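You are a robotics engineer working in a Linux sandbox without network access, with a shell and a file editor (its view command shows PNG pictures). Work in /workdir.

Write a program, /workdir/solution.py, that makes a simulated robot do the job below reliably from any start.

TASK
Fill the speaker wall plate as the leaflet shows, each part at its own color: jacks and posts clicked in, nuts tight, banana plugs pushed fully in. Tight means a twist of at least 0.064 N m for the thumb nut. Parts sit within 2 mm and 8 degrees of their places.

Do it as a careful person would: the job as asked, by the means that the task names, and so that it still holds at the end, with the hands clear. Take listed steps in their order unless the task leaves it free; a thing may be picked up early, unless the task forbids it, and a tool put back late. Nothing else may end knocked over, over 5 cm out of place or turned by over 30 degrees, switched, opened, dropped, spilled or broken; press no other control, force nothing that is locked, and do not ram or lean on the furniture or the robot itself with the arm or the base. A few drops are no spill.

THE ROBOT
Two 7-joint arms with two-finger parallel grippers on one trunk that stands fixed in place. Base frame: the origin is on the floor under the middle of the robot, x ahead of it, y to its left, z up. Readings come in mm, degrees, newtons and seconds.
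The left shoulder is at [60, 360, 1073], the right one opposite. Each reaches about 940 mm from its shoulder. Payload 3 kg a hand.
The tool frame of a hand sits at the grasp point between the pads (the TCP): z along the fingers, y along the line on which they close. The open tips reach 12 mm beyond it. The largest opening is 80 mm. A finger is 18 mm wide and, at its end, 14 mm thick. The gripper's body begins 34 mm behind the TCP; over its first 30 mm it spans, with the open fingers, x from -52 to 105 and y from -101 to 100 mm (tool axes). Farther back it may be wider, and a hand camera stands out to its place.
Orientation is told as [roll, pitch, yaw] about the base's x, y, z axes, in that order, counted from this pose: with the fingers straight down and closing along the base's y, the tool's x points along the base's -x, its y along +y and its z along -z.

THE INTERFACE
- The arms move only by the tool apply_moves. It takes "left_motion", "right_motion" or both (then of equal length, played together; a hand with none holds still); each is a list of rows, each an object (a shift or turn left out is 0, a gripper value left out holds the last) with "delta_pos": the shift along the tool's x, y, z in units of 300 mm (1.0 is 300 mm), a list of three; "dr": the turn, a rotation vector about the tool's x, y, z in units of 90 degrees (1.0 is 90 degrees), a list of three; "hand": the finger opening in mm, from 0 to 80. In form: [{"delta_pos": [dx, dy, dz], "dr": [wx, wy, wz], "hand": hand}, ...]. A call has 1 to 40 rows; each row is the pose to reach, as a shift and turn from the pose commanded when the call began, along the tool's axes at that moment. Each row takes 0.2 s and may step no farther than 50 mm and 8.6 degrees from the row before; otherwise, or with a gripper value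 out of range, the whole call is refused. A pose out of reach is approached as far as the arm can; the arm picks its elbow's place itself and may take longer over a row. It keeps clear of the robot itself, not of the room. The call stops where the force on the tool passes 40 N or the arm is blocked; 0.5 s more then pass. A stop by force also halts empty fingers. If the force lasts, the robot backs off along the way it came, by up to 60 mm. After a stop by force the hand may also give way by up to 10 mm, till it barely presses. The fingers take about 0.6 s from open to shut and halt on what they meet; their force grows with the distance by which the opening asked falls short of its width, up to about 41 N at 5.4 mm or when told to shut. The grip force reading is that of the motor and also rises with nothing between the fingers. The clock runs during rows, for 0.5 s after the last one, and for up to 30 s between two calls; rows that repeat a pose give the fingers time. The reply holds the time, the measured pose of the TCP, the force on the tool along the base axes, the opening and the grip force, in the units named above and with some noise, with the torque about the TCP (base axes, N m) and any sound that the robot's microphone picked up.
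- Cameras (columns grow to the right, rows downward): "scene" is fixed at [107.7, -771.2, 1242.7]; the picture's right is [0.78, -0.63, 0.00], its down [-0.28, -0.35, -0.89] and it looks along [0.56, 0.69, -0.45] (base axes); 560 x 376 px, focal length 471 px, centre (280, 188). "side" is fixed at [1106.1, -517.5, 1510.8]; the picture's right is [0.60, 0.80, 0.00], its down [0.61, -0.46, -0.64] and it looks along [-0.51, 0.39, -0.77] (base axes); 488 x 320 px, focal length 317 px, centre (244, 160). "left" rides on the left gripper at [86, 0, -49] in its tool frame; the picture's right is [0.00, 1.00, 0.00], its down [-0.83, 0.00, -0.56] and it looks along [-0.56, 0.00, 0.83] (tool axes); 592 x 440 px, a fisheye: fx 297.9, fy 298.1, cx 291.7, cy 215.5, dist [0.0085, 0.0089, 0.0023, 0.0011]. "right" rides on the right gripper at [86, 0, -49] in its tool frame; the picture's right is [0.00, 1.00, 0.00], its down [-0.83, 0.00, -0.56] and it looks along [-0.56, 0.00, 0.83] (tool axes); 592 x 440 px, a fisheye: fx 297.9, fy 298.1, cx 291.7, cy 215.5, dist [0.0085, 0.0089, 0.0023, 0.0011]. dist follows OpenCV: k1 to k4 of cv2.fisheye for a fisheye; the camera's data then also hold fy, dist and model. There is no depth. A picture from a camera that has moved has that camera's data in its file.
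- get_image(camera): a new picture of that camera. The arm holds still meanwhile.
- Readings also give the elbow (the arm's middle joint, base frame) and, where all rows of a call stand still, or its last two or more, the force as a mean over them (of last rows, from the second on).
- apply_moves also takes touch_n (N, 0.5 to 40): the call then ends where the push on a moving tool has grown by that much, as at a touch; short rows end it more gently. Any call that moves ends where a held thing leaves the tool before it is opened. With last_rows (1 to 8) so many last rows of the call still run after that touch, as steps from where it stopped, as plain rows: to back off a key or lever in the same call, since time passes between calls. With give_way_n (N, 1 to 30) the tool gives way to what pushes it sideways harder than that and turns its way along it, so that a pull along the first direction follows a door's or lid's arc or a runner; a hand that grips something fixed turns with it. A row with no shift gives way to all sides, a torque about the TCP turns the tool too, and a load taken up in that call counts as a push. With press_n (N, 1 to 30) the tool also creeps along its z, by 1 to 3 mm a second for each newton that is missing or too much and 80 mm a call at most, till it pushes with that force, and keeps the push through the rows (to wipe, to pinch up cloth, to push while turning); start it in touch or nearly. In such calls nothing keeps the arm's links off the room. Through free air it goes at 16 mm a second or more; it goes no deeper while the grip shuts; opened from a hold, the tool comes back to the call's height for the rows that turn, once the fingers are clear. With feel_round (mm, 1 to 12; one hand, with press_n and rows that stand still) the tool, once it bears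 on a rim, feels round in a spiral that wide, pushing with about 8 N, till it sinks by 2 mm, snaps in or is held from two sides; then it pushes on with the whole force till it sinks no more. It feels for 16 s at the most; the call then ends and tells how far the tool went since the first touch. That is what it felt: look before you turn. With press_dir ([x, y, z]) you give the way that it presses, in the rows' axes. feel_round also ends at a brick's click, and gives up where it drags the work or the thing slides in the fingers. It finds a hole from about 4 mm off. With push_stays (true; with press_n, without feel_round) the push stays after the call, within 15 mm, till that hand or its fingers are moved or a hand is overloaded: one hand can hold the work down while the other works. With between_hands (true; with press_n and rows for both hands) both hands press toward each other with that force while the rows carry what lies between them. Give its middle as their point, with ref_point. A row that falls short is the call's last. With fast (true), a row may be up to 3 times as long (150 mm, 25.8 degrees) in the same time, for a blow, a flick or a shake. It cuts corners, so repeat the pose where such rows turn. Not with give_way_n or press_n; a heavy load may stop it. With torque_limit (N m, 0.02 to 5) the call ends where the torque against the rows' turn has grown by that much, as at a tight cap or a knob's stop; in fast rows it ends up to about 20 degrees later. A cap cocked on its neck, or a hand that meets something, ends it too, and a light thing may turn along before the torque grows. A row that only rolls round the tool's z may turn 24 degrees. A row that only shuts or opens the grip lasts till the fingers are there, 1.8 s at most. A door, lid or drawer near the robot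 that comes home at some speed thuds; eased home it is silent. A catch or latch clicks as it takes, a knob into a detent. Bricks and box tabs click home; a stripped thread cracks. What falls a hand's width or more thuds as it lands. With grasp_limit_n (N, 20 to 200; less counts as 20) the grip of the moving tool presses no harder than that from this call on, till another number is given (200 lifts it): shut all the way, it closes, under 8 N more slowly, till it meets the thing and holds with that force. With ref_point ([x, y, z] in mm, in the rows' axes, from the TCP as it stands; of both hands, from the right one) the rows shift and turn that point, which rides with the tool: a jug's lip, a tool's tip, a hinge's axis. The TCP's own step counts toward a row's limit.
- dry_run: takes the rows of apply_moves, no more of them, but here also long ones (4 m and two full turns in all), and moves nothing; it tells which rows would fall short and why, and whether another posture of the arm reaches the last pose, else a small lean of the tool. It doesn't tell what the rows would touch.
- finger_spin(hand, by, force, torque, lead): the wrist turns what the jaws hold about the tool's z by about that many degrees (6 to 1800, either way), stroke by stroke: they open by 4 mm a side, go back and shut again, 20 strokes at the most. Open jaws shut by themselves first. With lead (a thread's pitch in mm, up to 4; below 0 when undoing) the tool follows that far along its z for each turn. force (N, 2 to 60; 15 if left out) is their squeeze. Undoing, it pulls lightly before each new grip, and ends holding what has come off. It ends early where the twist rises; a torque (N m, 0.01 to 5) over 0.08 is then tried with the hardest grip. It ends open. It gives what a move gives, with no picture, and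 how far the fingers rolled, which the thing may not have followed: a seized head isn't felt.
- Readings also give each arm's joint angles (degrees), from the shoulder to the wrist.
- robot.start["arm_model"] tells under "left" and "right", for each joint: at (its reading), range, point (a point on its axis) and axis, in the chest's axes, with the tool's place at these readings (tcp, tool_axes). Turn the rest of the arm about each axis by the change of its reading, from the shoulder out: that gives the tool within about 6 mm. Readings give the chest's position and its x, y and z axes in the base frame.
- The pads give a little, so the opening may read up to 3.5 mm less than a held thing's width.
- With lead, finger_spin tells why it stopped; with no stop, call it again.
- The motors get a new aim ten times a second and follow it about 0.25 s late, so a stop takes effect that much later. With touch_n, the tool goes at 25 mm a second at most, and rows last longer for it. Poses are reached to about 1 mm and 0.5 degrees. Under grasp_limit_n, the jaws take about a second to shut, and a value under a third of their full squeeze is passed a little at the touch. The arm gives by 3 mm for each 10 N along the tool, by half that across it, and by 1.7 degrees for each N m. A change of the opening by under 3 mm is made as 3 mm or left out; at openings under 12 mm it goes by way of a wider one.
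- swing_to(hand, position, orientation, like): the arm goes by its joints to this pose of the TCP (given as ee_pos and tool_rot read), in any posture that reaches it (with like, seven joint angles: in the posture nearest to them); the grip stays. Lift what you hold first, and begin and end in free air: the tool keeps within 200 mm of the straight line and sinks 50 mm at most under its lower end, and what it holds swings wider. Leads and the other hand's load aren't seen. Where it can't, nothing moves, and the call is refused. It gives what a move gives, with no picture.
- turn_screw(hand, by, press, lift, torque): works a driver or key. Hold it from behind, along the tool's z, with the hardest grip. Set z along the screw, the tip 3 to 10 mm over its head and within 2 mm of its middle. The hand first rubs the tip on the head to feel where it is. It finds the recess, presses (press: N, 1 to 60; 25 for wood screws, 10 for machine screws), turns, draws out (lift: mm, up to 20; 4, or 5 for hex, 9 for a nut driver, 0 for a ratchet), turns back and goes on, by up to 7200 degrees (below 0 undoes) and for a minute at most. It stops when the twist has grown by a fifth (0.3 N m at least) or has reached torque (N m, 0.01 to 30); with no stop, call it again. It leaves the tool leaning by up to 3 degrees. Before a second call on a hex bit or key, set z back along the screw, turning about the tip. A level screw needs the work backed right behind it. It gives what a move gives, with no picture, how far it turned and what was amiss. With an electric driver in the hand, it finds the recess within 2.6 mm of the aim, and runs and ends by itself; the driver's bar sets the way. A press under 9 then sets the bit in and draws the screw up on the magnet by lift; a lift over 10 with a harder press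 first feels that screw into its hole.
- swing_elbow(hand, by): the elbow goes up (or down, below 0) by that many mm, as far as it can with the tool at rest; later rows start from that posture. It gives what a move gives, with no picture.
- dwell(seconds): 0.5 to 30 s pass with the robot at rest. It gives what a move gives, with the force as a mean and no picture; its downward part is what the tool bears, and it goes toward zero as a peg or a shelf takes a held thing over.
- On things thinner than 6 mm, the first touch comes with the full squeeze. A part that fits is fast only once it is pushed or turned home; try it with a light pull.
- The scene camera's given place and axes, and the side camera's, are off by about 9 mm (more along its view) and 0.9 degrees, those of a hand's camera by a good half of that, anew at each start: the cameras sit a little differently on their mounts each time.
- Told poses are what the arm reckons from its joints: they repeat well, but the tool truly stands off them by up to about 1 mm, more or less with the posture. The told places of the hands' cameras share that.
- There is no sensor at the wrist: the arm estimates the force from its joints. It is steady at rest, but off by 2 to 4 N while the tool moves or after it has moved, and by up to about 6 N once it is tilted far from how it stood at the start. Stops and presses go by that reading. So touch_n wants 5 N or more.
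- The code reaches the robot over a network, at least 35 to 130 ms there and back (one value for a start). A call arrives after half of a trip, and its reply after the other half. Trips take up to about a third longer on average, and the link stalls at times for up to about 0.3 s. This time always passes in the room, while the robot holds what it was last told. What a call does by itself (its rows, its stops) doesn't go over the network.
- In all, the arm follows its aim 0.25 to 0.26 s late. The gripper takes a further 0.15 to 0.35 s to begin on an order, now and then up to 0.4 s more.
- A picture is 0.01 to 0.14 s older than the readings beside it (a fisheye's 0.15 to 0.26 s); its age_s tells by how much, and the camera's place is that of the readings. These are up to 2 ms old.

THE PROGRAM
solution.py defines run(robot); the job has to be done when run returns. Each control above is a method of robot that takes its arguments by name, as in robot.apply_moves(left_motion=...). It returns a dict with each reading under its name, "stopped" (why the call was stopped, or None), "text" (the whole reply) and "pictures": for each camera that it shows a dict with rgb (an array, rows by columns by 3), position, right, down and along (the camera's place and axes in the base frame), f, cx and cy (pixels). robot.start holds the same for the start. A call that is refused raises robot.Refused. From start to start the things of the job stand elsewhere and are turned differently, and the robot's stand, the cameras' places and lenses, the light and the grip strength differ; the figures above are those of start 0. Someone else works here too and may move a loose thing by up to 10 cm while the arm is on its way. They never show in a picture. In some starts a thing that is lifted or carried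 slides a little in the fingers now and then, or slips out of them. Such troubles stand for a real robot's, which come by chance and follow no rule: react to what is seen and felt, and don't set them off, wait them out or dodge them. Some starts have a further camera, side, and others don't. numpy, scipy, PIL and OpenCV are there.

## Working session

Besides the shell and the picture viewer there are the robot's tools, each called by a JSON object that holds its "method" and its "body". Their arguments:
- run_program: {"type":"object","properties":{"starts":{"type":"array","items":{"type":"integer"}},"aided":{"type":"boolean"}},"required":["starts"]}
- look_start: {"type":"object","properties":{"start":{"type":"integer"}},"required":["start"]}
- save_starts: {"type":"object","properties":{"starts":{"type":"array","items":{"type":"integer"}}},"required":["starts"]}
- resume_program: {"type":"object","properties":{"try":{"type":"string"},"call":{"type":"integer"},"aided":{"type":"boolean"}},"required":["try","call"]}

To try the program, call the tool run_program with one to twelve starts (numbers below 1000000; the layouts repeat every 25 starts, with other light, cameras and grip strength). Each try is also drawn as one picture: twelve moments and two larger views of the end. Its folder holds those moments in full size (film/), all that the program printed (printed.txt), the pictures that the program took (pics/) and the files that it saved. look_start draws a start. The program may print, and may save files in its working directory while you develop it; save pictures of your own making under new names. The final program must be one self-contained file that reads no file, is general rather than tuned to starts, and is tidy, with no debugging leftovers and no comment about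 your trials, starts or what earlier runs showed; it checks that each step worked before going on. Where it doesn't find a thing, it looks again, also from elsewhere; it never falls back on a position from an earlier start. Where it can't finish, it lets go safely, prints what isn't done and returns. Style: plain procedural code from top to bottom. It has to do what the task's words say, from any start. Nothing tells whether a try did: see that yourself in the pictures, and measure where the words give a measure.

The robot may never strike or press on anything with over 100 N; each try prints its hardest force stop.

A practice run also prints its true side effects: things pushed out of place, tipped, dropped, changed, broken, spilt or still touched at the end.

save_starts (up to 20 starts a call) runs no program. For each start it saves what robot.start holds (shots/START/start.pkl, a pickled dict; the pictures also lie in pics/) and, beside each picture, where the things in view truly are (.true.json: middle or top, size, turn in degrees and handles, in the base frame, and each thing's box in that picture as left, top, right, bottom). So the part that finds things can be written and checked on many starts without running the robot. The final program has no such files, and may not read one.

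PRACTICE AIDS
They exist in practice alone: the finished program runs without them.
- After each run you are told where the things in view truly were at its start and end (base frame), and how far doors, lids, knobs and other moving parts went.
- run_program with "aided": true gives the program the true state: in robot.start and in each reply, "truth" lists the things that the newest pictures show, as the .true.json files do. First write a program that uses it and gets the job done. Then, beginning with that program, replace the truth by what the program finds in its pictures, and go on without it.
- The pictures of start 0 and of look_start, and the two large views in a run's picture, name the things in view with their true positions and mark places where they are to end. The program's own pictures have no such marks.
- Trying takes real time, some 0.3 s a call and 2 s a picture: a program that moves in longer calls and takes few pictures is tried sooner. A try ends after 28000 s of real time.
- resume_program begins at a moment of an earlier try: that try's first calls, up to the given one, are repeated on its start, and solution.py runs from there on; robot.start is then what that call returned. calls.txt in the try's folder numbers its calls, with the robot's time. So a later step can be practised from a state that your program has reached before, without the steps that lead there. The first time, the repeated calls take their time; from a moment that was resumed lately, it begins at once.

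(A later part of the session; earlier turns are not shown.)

```bash
cd /workdir; cat src/50_arms.py src/60_plan.py
```

```text
# ------------------------------------------------------------------ moving the arms

CRUISE = 180  # the tool point's height over the table on its way
LONGEST_STRETCH = 709
WIDEST_TWIST = 156
STIFFNESS = 2.0  # N for each mm that the aim lies beyond a blocked tool


class Setback(Exception):
    """A step did not work out. The message tells what was seen or felt."""


def take_readings(job, reply):
    job.sounds += re.findall("snap|pop", reply["text"].partition("heard")[2])
    for arm in job.arms:
        if arm.name + "_ee_pos" in reply:
            arm.p = np.array(reply[arm.name + "_ee_pos"], float)
            arm.R = Rotation.from_euler("xyz", reply[arm.name + "_tool_rot"], degrees=True).as_matrix() @ DOWN
            arm.opening = reply[arm.name + "_opening"]
            arm.torque = np.array(reply[arm.name + "_torque"], float)
    job.reply = reply if "clock" in reply and "left_ee_pos" in reply else job.reply  #D


def call(job, control, **arguments):
    reply = getattr(job.robot, control)(**arguments)
    job.calls += 1  #D
    take_readings(job, reply)
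    return reply


def attitude(arm, p, R):
    """The tool's lean from the vertical, its yaw, and how much of that yaw the wrist has to twist."""
    lean = unit(np.cross(-Z, R[:, 2])) * angle_between(-Z, R[:, 2])
    bearing = heading(p - WRIST * R[:, 2] - arm.shoulder)
    twist = wrap(heading(-turn(-lean) @ R[:, 0]) - bearing)
    return lean, bearing + twist, twist


def oriented(yaw, lean=(0, 0, 0)):
    return turn(lean) @ turn(yaw * Z) @ DOWN


def stretch(arm, p, R):
    """How far the arm is stretched out in this pose."""
    wrist = p - WRIST * R[:, 2] - arm.shoulder
    along = wrist @ R[:, 2]
    return math.hypot(norm(wrist - along * R[:, 2]) - 88, along)


def strain(arm, p, R):
    """How awkward the pose, and the way down to it, is for the arm; infinite beyond its reach."""
    longest = max(stretch(arm, p, R), stretch(arm, p + 140 * Z, R))
    twist = abs(attitude(arm, p, R)[2])
    if longest > LONGEST_STRETCH or twist > WIDEST_TWIST:
        return math.inf
    return 0.12 * max(0, longest - 680) + 0.01 * twist + 0.05 * max(0, twist - 110) + 0.5 * max(0, twist - 145)


def glide(arm, start, end, step=45.0):
    """Poses from start to end, turning the way round that the wrist can."""
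    (lean, yaw, _), (last_lean, last_yaw, _) = attitude(arm, *start), attitude(arm, *end)
    count = math.ceil(max(norm(end[0] - start[0]) / step, (norm(last_lean - lean) + abs(last_yaw - yaw)) / 8, 0.1))
    return [(start[0] + (end[0] - start[0]) * t, oriented(yaw + (last_yaw - yaw) * t, lean + (last_lean - lean) * t))
            for t in np.arange(1, count + 1) / count]


def rows_for(arm, path, opening=None):
    p0, R0 = arm.aim
    rows, last = [], np.zeros(3)
    for p, R in path:
        spin = turn_of(R0.T @ R)
        last = spin * (1 - 360 / norm(spin)) if norm(spin - last) > 180 else spin
        rows.append({"delta_pos": ((p - p0) @ R0 / 300).tolist(), "dr": (last / 90).tolist()})
        if opening is not None:
            rows[-1]["hand"] = float(np.clip(opening, 0, 80))
    return rows


def play(job, arm, path, opening=None, **limits):
    """Sends the tool through the poses. Tells whether it was stopped on the way."""
    for first in range(0, len(path), 28):
        piece = path[first:first + 28]
        reply = call(job, "apply_moves", **{arm.name + "_motion": rows_for(arm, piece, opening)}, **limits)
        note_move(job, arm, piece, opening, limits)  #D
        arm.parked = False
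        if reply["stopped"] or "press_n" in limits or "out of reach" in reply["text"]:
            nearest = min([arm.aim, *piece], key=lambda pose: norm(pose[0] - arm.p))[1]
            arm.aim = arm.p, nearest if norm(turn_of(nearest @ arm.R.T)) < 1.2 else arm.R
            return True
        arm.aim = piece[-1]
    return False


def fly(job, arm, corners, opening=None, step=45.0):
    """Moves the tool through free air by way of the corners, and checks that it arrives."""
    path = []
    for start, end in zip([arm.aim, *corners], corners):
        if norm(end[0] - start[0]) > 0.5 or norm(turn_of(end[1] @ start[1].T)) > 0.5 or end is corners[-1]:
            path += glide(arm, start, end, step) + [end]
    stopped = play(job, arm, path, opening)
    p, R = arm.aim
    off, askew = arm.p - p, turn_of(arm.R @ R.T)
    arrived = not stopped and norm(off) < 5 and norm(askew) < 2.5
    trust = 0.5 if arrived else 1
    arm.aim = p + trust * off, turn(trust * askew) @ R
    if not arrived:
        check_hold(job, arm)
        raise Setback(f"the {arm.name} arm did not get to {np.round(corners[-1][0])}")


def route(job, arm, p, R):
    """The corners of a way to the pose that leads over everything and keeps in front of the leaflet."""
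    def raised(point):
        return point + max(0, job.kit.p[2] + CRUISE - point[2]) * Z

    def in_front(point):
        return raised(point) - max(0, (point - job.kit.p) @ job.kit.R[:, 0] - 120) * job.kit.R[:, 0]

    p0, R0 = arm.aim
    if norm(level(p - p0)) < 25 and norm(turn_of(R @ R0.T)) < 30:
        return [(p, R)]
    return [(raised(p0), R0), (in_front(p0), R0), (in_front(p), R), (raised(p), R), (p, R)]


def travel(job, arm, p, R, opening=None):
    fly(job, arm, route(job, arm, p, R), opening)


def can_travel(job, arm, p, R):
    """Whether the arm gets to the pose, once the other one is out of its way."""
    park(job, other(job, arm))
    corners = route(job, arm, p, R)
    path = [pose for start, end in zip([arm.aim, *corners], corners) for pose in glide(arm, start, end, 200)[::-4][::-1]]
    reply = job.robot.dry_run(**{arm.name + "_motion": rows_for(arm, path)})
    job.calls += 1  #D
    if "would fall short" in reply["text"]: note(job, "dry", reply["text"][:300])  #D
    return "would fall short" not in reply["text"]


def home_in(job, arm, p, R):
    """Brings the tool to a pose close by, and corrects what the joints' friction leaves."""
    for higher in (1.5, 1, 0.5, 0):
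        fly(job, arm, [(p + higher * Z, R)], step=20)
        if norm(level(arm.p - p)) < 0.4:
            break


def shift(job, arm, offset, step=20.0, opening=None, **limits):
    """Moves the tool by an offset. Tells whether it was stopped."""
    p, R = arm.aim
    return play(job, arm, glide(arm, arm.aim, (p + offset, R), step), opening, **limits)


def grip(job, arm, opening, force=200):
    play(job, arm, [arm.aim], opening, grasp_limit_n=force)


def giving(arm, p, R, depth):
    """The aim that makes a tool which is blocked at p, R push straight down, depth times the arm's stiffness."""
    outward = unit(level(p - arm.shoulder))
    return p - depth * (Z + 0.3 * outward), turn(0.05 * depth * np.cross(Z, outward)) @ R


def push(job, arm, way, force):
    """Pushes straight down with this force on something that may yield by way, then lets up."""
    p, R = arm.aim
    full = force / STIFFNESS
    path = [giving(arm, p - max(0, depth - full) * Z, R, min(depth, full))
            for depth in np.arange(1.5, way + full + 1.5, 1.5)]
    if not play(job, arm, path + path[-1:], touch_n=force + 4):
        play(job, arm, glide(arm, arm.aim, (arm.p, R), 5))


def park(job, arm):
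    if not arm.parked:
        side = np.sign(arm.shoulder[1])
        travel(job, arm, np.array([380, 490 * side, job.kit.p[2] + 260]), oriented(0))
        arm.parked = True


def other(job, arm):
    return next(each for each in job.arms if each is not arm)


def check_hold(job, arm):
    if arm.held and arm.opening < 3:
        kind, arm.held, job.stale = arm.held.kind, None, True
        raise Setback(f"the {kind} is no longer between the fingers")


# ------------------------------------------------------------------ planning grasps

STEEPEST_FIT = 21  # how far the tool may lean while it puts a part in


def pad_reach(R, direction):
    """How far the pads of a tool so turned reach beyond the tool point in this direction."""
    x, _, z = direction @ R
    return PAD * abs(x) + max(TIP * z, -6.5 * z)


def holds(part, floor, racked):
    """The ways to take hold of a part from above: the style, how ill it suits the part, and the tool's pose.

    By the "top", it can be put in or stood up. By the "foot", it can be handed over. Held "anyhow",
    it can only be laid down elsewhere.
    """
    kind, axis = KINDS[part.kind], part.R[:, 2]
    standing = abs(axis[2]) > 0.9
    facing = heading(part.R[:, 0] if standing and (part.kind == "jack" or axis[2] ** 2 > 0.99) else axis)
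    rolls = (0, -10, 10) if standing and part.kind != "jack" and not racked else (0,)
    for swing, lean, roll in itertools.product(range(0, 360, 15 if standing else 10), range(-40, 41, 8), rolls):
        R = turn((facing + swing) * Z) @ turn(lean * Y) @ turn(roll * X) @ DOWN
        closing = np.abs(R[:, 1] @ part.R)
        across = math.degrees(math.acos(min(1, max(closing[:2]) if part.kind == "jack" else norm(closing[:2]))))
        slant = angle_between(-R[:, 2], axis)
        lowest = floor + 2.2 + pad_reach(R, -Z) + 0.5 * abs(roll)
        if slant < 45 and across < (6 if part.kind == "jack" else 18):
            p = part.p + axis * (kind.neck + pad_reach(R, -axis))
            yield "top", across, p + max(0, lowest - p[2]) * Z, R
        elif slant > 78 and across < 7 and R[:, 0] @ axis < 0.1:
            p = part.p + axis * (kind.waist - pad_reach(R, axis))
            yield "foot", across, p + max(0, lowest - p[2]) * Z, R
        if not standing:
            for aside, higher in itertools.product((0, -5, 5), (0, 5, 9.8) if part.kind == "jack" else (0,)):
                p = level(middle_of(part) + aside * unit(level(R[:, 0]))) + (lowest + higher) * Z
                yield "anyhow", min(across, 90 - across) + abs(aside) + higher, p, R


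def between_pads(part, p, R):
    """The tool point that centres the fingers on the part, its width there, and the width to pass over."""
    x, y, z = ((part.skin @ part.R.T + part.p - p) @ R).T
    gripped = (np.abs(x) < PAD - 0.5) & (z < TIP - 2)
    if gripped.sum() < 12:
        return None
    middle = (y[gripped].max() + y[gripped].min()) / 2
    passed = (np.abs(x) < PAD + 1.5) & (z < TIP + 0.9)
    return p + middle * R[:, 1], np.ptp(y[gripped]), 2 * np.abs(y[passed] - middle).max()


def placings(arm, held, p, R, yaws):
    """The tool's poses that bring the held part to p, R or turned by one of the yaws; the easiest first."""
    options = []
    for yaw in yaws:
        tool = turn(yaw * Z) @ R @ held.R.T
        options.append(Record(p=p - tool @ held.p, R=tool, yaw=yaw, cost=strain(arm, p - tool @ held.p, tool)))
    return sorted((option for option in options if option.cost < math.inf), key=lambda option: option.cost)


def seatings(job, arm, held, seat):
    return placings(arm, held, seat, job.kit.R, (0, 180) if held.kind == "jack" else range(0, 360, 20))


def seat_of(kit, goal):
    return kit.p + kit.R @ [*goal.hole, PLATE_TOP + KINDS[goal.kind].seat]


def open_goals(job, part):
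    return [goal for goal in job.goals if (goal.kind, goal.colour) == (part.kind, part.colour)]


def fitting_cost(job, arm, held):
    """How hard it is for the arm to put the part, held so, into one of its holes."""
    return min((option.cost for goal in open_goals(job, held)
                for option in seatings(job, arm, held, seat_of(job.kit, goal))[:1]), default=math.inf)


def in_hand(part, p, R, wide=False):
    """The part's pose in the tool's frame once the pads have squared it. A wide jack is held across its long side."""
    held = relative(part, p, R)
    axis = unit(held.R[:, 2] * [1, 0, 1])
    return placed(held, held.p * [1, 0, 1], axes_from(Y if wide else np.cross(Y, axis), axis))


def sequel(job, arm, part, style, p, R, known):
    """What can follow on this hold: "fit", "hand over" or "move", and how much work that is."""
    kind = KINDS[part.kind]
    if style == "top":
        wide = part.kind == "jack" and abs(R[:, 1] @ part.R[:, 0]) > 0.7
        held = in_hand(part, p, R, wide)
        slant = angle_between(-Z, held.R[:, 2])
        key = arm.name, wide, round(held.R[0, 2], 1)
        if key not in known:
            known[key] = fitting_cost(job, arm, held) if slant < STEEPEST_FIT else math.inf
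        if known[key] < math.inf:
            return "fit", known[key] + 0.45 * slant + wide
        return "move", 25 + 0.1 * slant if 0 in kind.tilts else math.inf
    if style == "foot":
        taker = other(job, arm)
        if taker.name not in known:
            known[taker.name] = fitting_cost(job, taker, placed(part, (kind.neck + TIP) * Z, DOWN))
        if known[taker.name] < math.inf:
            return "hand over", 10 + known[taker.name]
    return "move", 32


def options_for(job, part, arms):
    """The holds on a part that the arms can reach, each with its cost if nothing is in the way."""
    under = ground(job.kit, middle_of(part))
    on_kit = part.p[2] - overhang(part.solids, part.R[2]) > job.kit.p[2] + under - 3
    known = {}
    for style, skew, p, R in holds(part, job.kit.p[2] + under * on_kit, is_racked(job.kit, part)):
        for arm in arms:
            cost = strain(arm, p, R)
            if cost < math.inf:
                then, work = sequel(job, arm, part, style, p, R, known)
                cost += work + 0.5 * skew + 0.1 * angle_between(-Z, R[:, 2]) + job.doubt * job.chance.random()
                cost += 200 * max(0, 0.8 - part.share - part.match) + 0.01 * norm(turn_of(R @ arm.R.T))
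                yield Record(arm=arm, part=part, style=style, then=then, p=p, R=R, cost=cost, opening=None)


def with_room(job, option):
    """The option with the opening that suits the room around the part, and the cost of a tight fit; or None."""
    centred = between_pads(option.part, option.p, option.R)
    if not centred or centred[2] > 70:
        return None
    p, width, passed = centred
    things = [job.kit] + [part for part in job.fitted + job.loose if part is not option.part]
    fits = []
    for margin, cost in ((2, 6), (3.5, 2), (6, 0)):
        room = clearance(p, option.R, passed + 2 * margin, things, job.kit.p[2])
        if room < 0:
            break
        fits.append((cost + 2.5 * max(0, 2.5 - room), passed + 2 * margin))
    if not fits:
        return None
    cost, opening = min(fits)
    room = min(clearance(p + higher * Z, option.R, opening, job.bulky, 0) for higher in (0, 50, 140))
    if room < -14:
        return None
    cost += option.cost + 0.5 * max(0, 8 - room) + 4 * max(0, -room)
    return Record(**{**vars(option), "p": p, "width": width, "opening": opening, "cost": cost, "room": room})


def plan_pick(job, parts, arms):
    """The easiest way for one of the arms to take one of the parts, or None."""
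    options = [option for part in parts for option in options_for(job, part, arms) if option.cost < math.inf]
    queue = [(option.cost, number, option) for number, option in enumerate(options)]
    heapq.heapify(queue)
    while queue:
        _, number, option = heapq.heappop(queue)
        if option.opening is None:
            option = with_room(job, option)
            if option:
                heapq.heappush(queue, (option.cost, number, option))
        elif can_travel(job, option.arm, option.p, option.R):
            return option
    return None


def free_spots(job):
    """Places on the bare table in front of the kit that both arms reach; the roomiest first."""
    grid = level_grid(job.kit.p + job.kit.R @ [-140, 30, 0], 60, 240, 12, job.kit.R).reshape(-1, 3)
    local = (grid - job.kit.p) @ job.kit.R
    room = np.min([distance_to(thing, grid + 5 * Z) for thing in scenery(job)]
                  + [local[:, 0] - job.edges[0][0] - 10], 0)
    reach = np.array([max(stretch(arm, point, DOWN) for arm in job.arms) for point in grid])
    merit = np.minimum(room, 60) - 0.5 * np.maximum(reach - 670, 0) - 0.01 * reach
    return grid[np.argsort(-merit - job.doubt * job.chance.random(len(grid)))]
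```

```bash
cd /workdir; cat src/70_handle.py src/80_fit.py src/90_run.py
```

```text
# ------------------------------------------------------------------ taking parts up and laying them down

def lift(job, arm, height, opening=None):
    fly(job, arm, [(arm.aim[0] + height * Z, arm.aim[1])], opening, step=15)


def reach_for(job, arm, p, step=4.0):
    """Moves the open fingers around a part. They stop at a touch, and then go back."""
    start = arm.aim
    if shift(job, arm, p - start[0], step, touch_n=8) and norm(arm.p - p) > 1.5:
        short = norm(arm.p - p)
        fly(job, arm, [start])
        raise Setback(f"the {arm.name} hand met something {short:.0f} mm before its aim")


def close_on(job, arm, part, style, width):
    """Shuts the fingers, first gently, and checks that they hold something of this width."""
    opened = arm.opening
    grip(job, arm, 0, 20)
    found = arm.opening
    if found < 5 or (style != "anyhow" and abs(found - width) > 3.3):
        grip(job, arm, opened)
        raise Setback(f"the fingers closed to {found:.0f} mm on a {part.kind} of {width:.0f} mm")
    if style == "anyhow":
        arm.held = relative(part, arm.p, arm.R)
    else:
        grip(job, arm, 0)
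        arm.held = in_hand(part, arm.p, arm.R, part.kind == "jack" and found > (18.8 if style == "top" else 15.4))
    arm.held.style, arm.held.resting = style, EYE if style == "top" else part.R


def let_go(job, arm):
    grip(job, arm, arm.opening + 8)
    arm.held = None


def take(job, parts):
    """Picks up whichever of the parts is easiest to get at, after a close look at it."""
    option = plan_pick(job, parts, job.arms)
    note_option(job, option)  #D
    if not option:
        job.stale = True
        raise Setback(f"there is no way to take hold of the {parts[0].kind}")
    arm, views = option.arm, []
    for height in (135, 65):
        travel(job, arm, option.p + height * Z, option.R, option.opening)
        views.append(look(job, arm))
    part = find_again(job, option.part, views)
    option = plan_pick(job, [part], [arm])
    note_option(job, option)  #D
    if not option:
        raise Setback(f"the {arm.name} hand finds no hold on the {part.kind}")
    travel(job, arm, option.p + 30 * Z, option.R, option.opening)
    reach_for(job, arm, option.p)
    close_on(job, arm, part, option.style, option.width)
    arm.held.then = option.then
    job.loose = [each for each in job.loose if each is not part]
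    lift(job, arm, 45)
    check_hold(job, arm)


def sight_held(job, holder, view):
    """Corrects the held part's pose in the fingers by a view of it."""
    check_hold(job, holder)
    sideways = 0.4 if view.arm is holder else 0.8
    seen = settle(carried(holder.held, holder.p, holder.R), [view], (1, sideways, 0.6, 0.2, 2, 0.2),
                  (6, 4, 3, 2, 1.5), frame=holder.R)
    note_held(job, holder, view, seen)  #D
    holder.held = relative(seen, holder.p, holder.R)


def hand_over(job, giver):
    """Shows the held part's top to the other hand, which takes it from there."""
    taker, kind = other(job, giver), KINDS[giver.held.kind]
    slant = angle_between(-Z, giver.held.R[:, 2])
    side, rise = np.sign(taker.shoulder[1]) * Y, math.radians(90 - slant / 2)
    up = side * math.cos(rise) + Z * math.sin(rise)
    place = np.array([np.clip(job.kit.p[0] - 150, 400, 520), 0, job.kit.p[2] + 125 + 0.7 * (slant - 90)])
    park(job, taker)
    travel(job, giver, place, axes_from(-up, up * [1, 1, -1]))
    part = carried(giver.held, giver.p, giver.R)
    width = 2 * max(solid.half[1] for solid in part.solids if solid.centre[2] + solid.half[2] > kind.neck)
    travel(job, taker, part.p + (kind.neck + TIP + 55) * up, axes_from(-X, -up), width + 14)
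    sight_held(job, giver, look(job, taker))
    part = carried(giver.held, giver.p, giver.R)
    up = part.R[:, 2]
    p, R = part.p + (kind.neck + TIP + 0.7) * up, axes_from(-X, -up)
    fly(job, taker, [(p + 20 * up, R)])
    try:
        reach_for(job, taker, p, 3)
        close_on(job, taker, part, "top", width)
    except Setback:
        fly(job, taker, [(p + 55 * up, R)])
        raise
    taker.held.then = "fit"
    let_go(job, giver)
    fly(job, giver, [(giver.aim[0] - 55 * giver.aim[1][:, 2], giver.aim[1])], step=20)
    park(job, giver)
    check_hold(job, taker)


def resting_places(job, held):
    """Where and how the held part can be left: its origin, its axes and the yaws to choose from."""
    if held.style == "top" and 0 not in KINDS[held.kind].tilts:
        return [(p, EYE, range(0, 360, 20)) for p in rack_places(job.kit, held.kind)
                if all(norm(part.p - p) > 25 for part in job.loose)]
    part = placed(held, np.zeros(3), held.resting)
    origin = overhang(part.solids, part.R[2]) * Z
    yaws = np.arange(-60, 61, 20) - heading(part.R[:, 2]) if abs(part.R[2, 2]) < 0.9 else range(0, 360, 20)
    return [(spot + origin, part.R, yaws) for spot in free_spots(job)[:60]]


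def set_down(job, arm):
    """Leaves the held part where there is room to take it up in a better way."""
    held, things = arm.held, [job.kit, *job.bulky, *job.fitted, *job.loose]
    options = (option for p, R, yaws in resting_places(job, held) for option in placings(arm, held, p, R, yaws)[:3]
               if clearance(option.p + 2 * Z, option.R, arm.opening + 8, things, job.kit.p[2]) > 0
               and can_travel(job, arm, option.p, option.R))
    option = next(options, None)
    if not option:
        raise Setback(f"there is no room to set the {held.kind} down")
    travel(job, arm, option.p + 25 * Z, option.R)
    check_hold(job, arm)
    if held.style == "top" and 0 not in KINDS[held.kind].tilts:
        if lower_into(job, arm, option.p + option.R @ held.p, option.R @ held.R, 19, 10) > 10:
            raise Setback(f"the {held.kind} does not go into its rack")
    else:
        shift(job, arm, -32 * Z, 2.5, touch_n=6)
    part = carried(held, arm.p, arm.R)
    part.share = part.match = 1
    let_go(job, arm)
    job.loose.append(part)
    lift(job, arm, 45)


# ------------------------------------------------------------------ putting parts in

LEAST_TWIST = 0.09  # N m; the task's figure with a margin for the reading's noise


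def sight_kit(job, arm, view):
    """The kit's pose as this arm reckons it in its present posture."""
    screens = job.fitted + ([carried(arm.held, arm.p, arm.R)] if arm.held else [])
    marks = fit_marks(view, job.kit, (5, 3, 2, 1.5), (1.5, 1.5, 0.4, 0.05, 0.05, 0.15), screens)
    note(job, "marks %.2f" % marks.match, marks.p - job.kit.p, turn_of(marks.R @ job.kit.R.T))  #D
    if marks.match < 0.3:
        job.lost_plate = True
        raise Setback("the plate's marks are not where they were")
    return marks


def lower_into(job, arm, seat, R, entry, inside):
    """Lowers the held part to the pose seat, R, feeling for the opening if need be. Gives how high it stays."""
    def descend():
        shift(job, arm, -(height() + 6) * Z, 1.5, touch_n=6)
        check_hold(job, arm)

    def height():
        return (arm.p + arm.R @ arm.held.p - seat)[2]

    tool = R @ arm.held.R.T
    home_in(job, arm, seat - tool @ arm.held.p + (entry + 2.5) * Z, tool)
    descend()
    note(job, "lowered %.1f" % height(), level(arm.p + arm.R @ arm.held.p - seat))  #D
    if height() > inside:
        play(job, arm, [arm.aim] * 3, press_n=6, feel_round=3, press_dir=(-Z @ arm.aim[1]).tolist())
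        descend()
        note(job, "felt %.1f" % height(), level(arm.p + arm.R @ arm.held.p - seat))  #D
    return height()


def roomy(job, arm, options, opening):
    """The first of the tool's poses that leaves room around the hand and that the arm can get to."""
    things = [job.kit, *job.bulky, *job.fitted, *job.loose]
    return next((option for option in sorted(options, key=lambda option: option.cost)
                 if clearance(option.p, option.R, opening, things, job.kit.p[2]) > 0
                 and can_travel(job, arm, option.p, option.R)), None)


def put_in(job, arm):
    """Puts the held part into one of its holes, pushes it home if the hold allows, and lets go."""
    name, kind = arm.held.kind, KINDS[arm.held.kind]
    options = [Record(goal=goal, p=option.p + kind.rest * Z, R=option.R, yaw=option.yaw,
                      cost=option.cost + job.doubt * job.chance.random())
               for goal in open_goals(job, arm.held) for option in seatings(job, arm, arm.held, seat_of(job.kit, goal))]
    option = roomy(job, arm, options, arm.opening + 4)
    if not option:
        arm.held.then = "move"
        raise Setback(f"the {name} cannot be put in as it is held")
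    goal = job.working = option.goal
    travel(job, arm, option.p + (kind.entry + 18) * Z, option.R)
    view = look(job, arm)
    sight_held(job, arm, view)
    kit = sight_kit(job, arm, view)
    R = turn((option.yaw + heading(kit.R[:, 0])) * Z)
    height = lower_into(job, arm, seat_of(kit, goal), R, kind.entry, kind.inside)
    if height > kind.inside:
        raise Setback(f"the {name} stays {height:.0f} mm above its place")
    if name == "post":
        click(job, arm, name, kind.rest + 1, 22)
    if name == "plug":
        push(job, arm, 0, 12)
    check_posts(job)
    let_go(job, arm)
    goal.part = part_at(goal.kind, goal.colour, seat_of(job.kit, goal), job.kit.R)
    job.fitted.append(goal.part)
    lift(job, arm, 28)


def click(job, arm, name, way, force):
    """Pushes down, harder if need be, till a snap is heard."""
    for more in (0, 5):
        heard = len(job.sounds)
        push(job, arm, way, force + more)
        if job.sounds[heard:][-1:] == ["snap"]:
            return
    raise Setback(f"the {name} did not click")


def check_posts(job):
    if job.sounds[-1:] == ["pop"]:
        raise Setback("a post was heard to come loose")


# ------------------------------------------------------------------ making parts fast

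def hover_over(job, goal, height, opening):
    """Takes a hand upright over a hole. Gives the arm, and the tool point at this height over the seat."""
    p = seat_of(job.kit, goal) + height * Z
    for arm in sorted(job.arms, key=lambda arm: arm.parked + strain(arm, p, oriented(heading(p - arm.shoulder))) / 3):
        poses = [oriented(heading(job.kit.R[:, 0]) + yaw) for yaw in range(0, 360, 15)]
        options = [Record(p=p, R=R, cost=strain(arm, p, R) + 0.02 * norm(turn_of(R @ arm.R.T))) for R in poses]
        option = roomy(job, arm, [option for option in options if option.cost < math.inf], opening)
        if option:
            travel(job, arm, p + 25 * Z, option.R, opening)
            return arm, seat_of(sight_kit(job, arm, look(job, arm)), goal) + height * Z
    raise Setback(f"neither hand gets to the {goal.kind}")


def feel_top(job, goal):
    """Touches the part's top with shut finger tips. Gives the arm, its aim at the seated top, and the excess."""
    kind = KINDS[goal.kind]
    arm, p = hover_over(job, goal, overhang(goal.part.solids, -Z) + TIP + kind.rest + 1.5, 0)
    p = p - (kind.rest + 1.5) * Z
    home_in(job, arm, p + (kind.rest + 10) * Z, arm.aim[1])
    shift(job, arm, -(kind.rest + 15) * Z, 1.5, touch_n=5)
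    excess = arm.p[2] - p[2]
    note(job, "top of", goal.kind, "%.1f" % excess)  #D
    if not -2.5 < excess < kind.rest + 2.5:
        job.fitted = [part for part in job.fitted if part is not goal.part]
        goal.part, job.stale = None, True
        raise Setback(f"the top of the {goal.kind} is {excess:.0f} mm from where it belongs")
    return arm, p, excess


def roll(job, arm, angle, step):
    """Turns the tool about its own axis, the way that tightens."""
    p, R = arm.aim
    count = math.ceil(abs(angle) / step)
    play(job, arm, [(p, R @ turn(angle * min(1, (i + 1) / count) * Z)) for i in range(count + 1)])


def rub_down(job, arm, p, height):
    """Spins the nut on with shut finger tips that rest lightly on it. Gives the height that they end at.

    Rubbing it bears far less on the post than a grip that is a little off its axis would.
    """
    R = oriented(heading(p - arm.shoulder) + 100)
    fly(job, arm, [(arm.aim[0] + 6 * Z, arm.aim[1])], 0)
    roll(job, arm, attitude(arm, *arm.aim)[2] - 100, 23)
    home_in(job, arm, p + (height + 2.5) * Z, R)
    play(job, arm, [(arm.aim[0] - 4.3 * Z, arm.aim[1])] * 2)
    roll(job, arm, 200, 20)
    note(job, "rubbed %.1f" % (arm.p[2] - p[2]), level(arm.p - p))  #D
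    check_posts(job)
    return arm.p[2] - p[2]


def twist_nut(job, arm, p):
    """Gives the nut a short turn between the finger tips. Gives the twist with which it resisted."""
    def torque():
        call(job, "dwell", seconds=1.0)
        return arm.torque[2]

    home_in(job, arm, p, oriented(heading(p - arm.shoulder) + 8))
    grip(job, arm, 0, 20)
    roll(job, arm, 16, 3)
    turning = torque()
    grip(job, arm, 25)
    twist = turning - torque()
    note(job, "twist %.2f" % twist, level(arm.p - p))  #D
    check_posts(job)
    return twist


def tighten(job, goal):
    """Runs the nut down its thread, and twists it till it has twice resisted hard enough."""
    arm, p, excess = feel_top(job, goal)
    heights = [excess]
    for _ in range(5):
        while len(heights) < 3 or heights[-3] - heights[-1] > 0.35:
            heights.append(rub_down(job, arm, p, heights[-1]))
            if heights[-2] < max(0.45, heights[0] - 2.6) and heights[-2] < 1.2:
                break
        fly(job, arm, [(arm.aim[0] + 6 * Z, arm.aim[1])], 25)
        roll(job, arm, attitude(arm, *arm.aim)[2] - 8, 23)
        twists = []
        while len(twists) < 3 + 2 * sum(twist > LEAST_TWIST for twist in twists):
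            twists.append(twist_nut(job, arm, p + (heights[-1] - 4.8) * Z))
            if min([0, *twists][-2:]) > LEAST_TWIST:
                lift(job, arm, 25)
                return
        lift(job, arm, 6)
        heights = heights[-1:]
    raise Setback("the nut does not come tight")


def fasten(job, goal):
    """Finishes what a part needs once it is in its hole."""
    if goal.kind == "nut":
        tighten(job, goal)
    elif goal.kind in ("jack", "bushing"):
        arm, p, excess = feel_top(job, goal)
        if goal.kind == "jack" and excess > 2:
            click(job, arm, goal.kind, excess, 24)
            note(job, "clicked at %.1f" % (arm.p[2] - p[2]))  #D
        lift(job, arm, 20)
    job.goals = [each for each in job.goals if each is not goal]


def click_again(job):
    """Takes the post that came loose by its collar, raises it a little and pushes it home anew."""
    post = Record(kind="post", hole=job.working.hole)
    stack = [part for part in job.fitted if norm(level(part.p - seat_of(job.kit, post))) < 5]
    job.fitted = [part for part in job.fitted if all(part is not each for each in stack)]
    try:
        arm, p = hover_over(job, post, TIP + 2.8, 26)
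    finally:
        job.fitted += stack
    reach_for(job, arm, p)
    grip(job, arm, 0, 20)
    grip(job, arm, 0)
    try:
        lift(job, arm, 6)
        shift(job, arm, -10 * Z, 1.5, touch_n=6)
        click(job, arm, "post", 3, 22)
    finally:
        grip(job, arm, 26)
    lift(job, arm, 40)


# ------------------------------------------------------------------ the job

PATIENCE = 36  # how many steps one part may take


def new_job(robot):
    arms = [Record(name=name, held=None, parked=False, correction=np.zeros(6), light=np.array([1.0, 1, 1, 0, 0, 0]),
                   shoulder=np.add(robot.start["chest position"], robot.start["arm_model"][name]["point"][0]))
            for name in ("left", "right")]
    job = Record(robot=robot, arms=arms, sounds=[], kit=None, table=None, lost_plate=True, stale=True, surveys=0,
                 edges=None, bulky=[], loose=[], fitted=[], goals=None, working=None, doubt=0,
                 chance=np.random.default_rng(0))
    job.calls, job.reply = 0, robot.start  #D
    take_readings(job, robot.start)
    for arm in arms:
        arm.aim = arm.p, arm.R
    return job


def get_bearings(job):
    """Finds the plate, reads off what goes where, and looks for the parts."""
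    find_plate(job)
    views = measure_plate(job)
    job.lost_plate = False
    if job.goals is None:
        jacks, poles = read_colours(views, job.kit)
        places = {"jack": zip(jacks, JACK_HOLES), "bushing": zip([WHITE] * 4, POST_HOLES)}
        job.goals = [Record(kind=kind, colour=colour, hole=hole, part=None)
                     for kind in KINDS for colour, hole in places.get(kind, zip(poles, POST_HOLES))]
        note(job, "colours", jacks, poles)  #D
    survey(job, views)


def next_step(job):
    """Does the one thing that is due now."""
    holder = next((arm for arm in job.arms if arm.held), None)
    popped = job.sounds[-1:] == ["pop"]
    if holder:
        check_hold(job, holder)
        then = "move" if popped or job.lost_plate else holder.held.then
        return {"fit": put_in, "hand over": hand_over, "move": set_down}[then](job, holder)
    if job.lost_plate:
        return get_bearings(job)
    if popped:
        return click_again(job)
    for goal in job.goals:
        if goal.part:
            return fasten(job, goal)
    parts = [part for part in job.loose if part.kind == job.goals[0].kind and open_goals(job, part)]
    if parts and not job.stale:
        return take(job, parts)
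    survey(job)
    if not any(part.kind == job.goals[0].kind and open_goals(job, part) for part in job.loose):
        raise Setback(f"no {NAMES[job.goals[0].colour]} {job.goals[0].kind} is to be seen")


def clear_hands(job):
    for arm in job.arms:
        for step in ([set_down] if arm.held else []) + [park]:
            try:
                step(job, arm)
            except (Setback, job.robot.Refused) as setback:
                print(setback)


def run(robot):
    job = new_job(robot)
    job = restored(job)  #D
    steps = setbacks = 0
    while job.goals != [] and steps < PATIENCE:
        steps, left = steps + 1, len(job.goals or ())
        note_step(job)  #D
        try:
            next_step(job)
        except (Setback, robot.Refused) as setback:
            print(setback)
            note(job, "SETBACK", setback)  #D
            setbacks += 1
            for arm in job.arms:
                if arm.held and setbacks % 3 == 0:
                    arm.held.then = "move"
        if len(job.goals or ()) < left:
            steps = setbacks = 0
        job.doubt = 3 * setbacks + max(0, steps - 7)
    if job.kit:
        clear_hands(job)
    if job.goals is None:
        print("Not done: the plate could not be measured.")
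    for goal in job.goals or ():
        print(f"Not done: the {NAMES[goal.colour]} {goal.kind} at {goal.hole}.")
    note_end(job)  #D
```

```bash
cd /workdir; ls runs | tail -40; ls dev; grep -n "twist\|rubbed\|top of" runs/034*18*/log.txt | grep -v option | head -70
```

```text
020_start11
020_start13
020_start15
020_start17
020_start18
020_start20
020_start21
020_start3
020_start5
020_start8
020_start9
021_start22
022_start22
023_start22
024_start22
025_start22
026_start22
027_start22
028_start22
029_start22
030_start22
031_start13
031_start17
031_start20
031_start9
032_start22
033_start22
033_start8
034_start0
034_start11
034_start13
034_start17
034_start18
034_start20
034_start21
034_start22
034_start3
034_start5
034_start6
034_start8
T.py
V.py
a.log
b.log
ba.py
ba2.py
ba8.pkl
base0.py
base1.py
cal.pkl
cam.py
debug.py
det.pkl
deta.pkl
detb.pkl
e1.py
e10.py
e11.py
e12.py
e13.py
e14.py
e15.py
e16.py
e17.py
e18.py
e19.py
e2.py
e20.py
e21.py
e22.py
e23.py
e24.py
e25.py
e26.py
e27.py
e28.py
e3.py
e4.py
e5.py
e6.py
e7.py
e8.py
e9.py
ed.py
edgefit.py
far.py
fitfix.py
fitk.py
fitk2.py
fitparts.py
fs.py
hand.py
kdata.pkl
lay.py
lay2.py
lg
lg.sh
px.pkl
sv.py
sv2.py
sv3.py
t1.py
t10.py
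t11.py
t12.py
t13.py
t14.py
t15.py
t16.py
t17.py
t18.py
t19.py
t2.py
t20.py
t3.py
t4.py
t5.py
t6.py
t7.py
t8.py
t9.py
u1.py
u2.py
vs.py
119:104 t307/982 top of jack 6.6
178:158 t417/1149 top of jack 6.4
239:214 t530/1324 top of jack 8.6
274:244 t584/1413 top of bushing -0.5
308:274 t638/1497 top of bushing -0.2
338:300 t682/1570 top of bushing -0.4
370:328 t728/1637 top of bushing -0.1
618:559 t1163/2276 top of nut 2.2
627:567 t1175/2291 rubbed 1.8 [ 0.01 -0.06  0.  ]
636:575 t1189/2307 rubbed 1.4 [ 0.11 -0.16  0.  ]
642:580 t1198/2317 rubbed 1.3 [ 0.11 -0.06  0.  ]
649:586 t1210/2331 rubbed 1.1 [-0.39 -0.36  0.  ]
656:594 t1223/2350 twist -0.03 [-0.09  0.04  0.  ]
662:601 t1235/2365 twist 0.01 [0.21 0.14 0.  ]
667:607 t1246/2382 twist -0.01 [0.21 0.24 0.  ]
674:613 t1257/2394 rubbed 1.1 [ 0.11 -0.36  0.  ]
680:618 t1266/2404 rubbed 0.7 [ 0.01 -0.06  0.  ]
686:623 t1276/2415 rubbed 0.9 [0.01 0.24 0.  ]
693:631 t1290/2433 twist 0.04 [0.11 0.04 0.  ]
698:637 t1300/2449 twist -0.01 [-0.09  0.04  0.  ]
703:643 t1311/2464 twist 0.00 [-0.09  0.04  0.  ]
710:649 t1322/2475 rubbed 0.8 [-0.29  0.24  0.  ]
716:654 t1331/2487 rubbed 0.8 [0.41 0.04 0.  ]
723:662 t1346/2510 twist -0.01 [-0.09  0.14  0.  ]
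728:668 t1356/2526 twist 0.00 [0.11 0.14 0.  ]
733:674 t1367/2540 twist -0.01 [0.21 0.14 0.  ]
742:682 t1380/2554 rubbed 0.3 [ 0.11 -0.16  0.  ]
749:688 t1390/2569 rubbed -0.3 [ 0.41 -0.26 -0.  ]
756:696 t1404/2586 twist 0.01 [0.01 0.34 0.  ]
761:702 t1415/2599 twist 0.00 [0.01 0.24 0.  ]
769:711 t1430/2619 twist -0.04 [ 0.41 -0.56 -0.  ]
778:719 t1442/2632 rubbed -0.7 [-0.09 -0.16 -0.  ]
786:728 t1458/2650 twist -0.01 [0.01 0.24 0.  ]
791:734 t1468/2662 twist 0.05 [-0.09  0.24  0.  ]
798:742 t1482/2678 twist -0.01 [ 0.81 -0.36  0.  ]
809:751 t1494/2691 top of nut -0.6
815:756 t1503/2700 rubbed -0.6 [-0.26 -0.5  -0.  ]
824:766 t1520/2722 twist -0.01 [-0.46  0.    0.  ]
832:775 t1534/2741 twist -0.05 [-0.66 -0.1   0.  ]
837:781 t1545/2757 twist -0.05 [-0.06  0.1   0.  ]
844:787 t1556/2769 rubbed -0.8 [ 0.04  0.2  -0.  ]
852:796 t1571/2787 twist -0.05 [-0.26  0.2   0.  ]
858:803 t1583/2802 twist -0.04 [0.04 0.3  0.  ]
863:809 t1594/2816 twist -0.05 [ 0.84 -0.2   0.  ]
870:815 t1605/2826 rubbed -0.7 [-0.36  0.3  -0.  ]
877:823 t1618/2843 twist 0.02 [-0.26  0.1   0.  ]
882:829 t1628/2856 twist -0.05 [-0.26  0.    0.  ]
888:836 t1640/2873 twist -0.01 [-0.46  0.1   0.  ]
898:845 t1655/2890 rubbed -1.0 [ 0.34 -0.5  -0.  ]
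905:853 t1669/2908 twist -0.02 [-0.36 -0.1   0.  ]
910:859 t1680/2922 twist -0.02 [-0.26 -0.1   0.  ]
915:865 t1690/2937 twist -0.01 [-0.16  0.    0.  ]
923:872 t1702/2949 rubbed -1.0 [ 0.14 -0.3  -0.  ]
930:880 t1716/2966 twist -0.02 [0.54 0.3  0.  ]
935:886 t1727/2982 twist -0.01 [-0.06  0.3   0.  ]
943:895 t1742/3000 twist -0.05 [-0.36 -0.1   0.  ]
```

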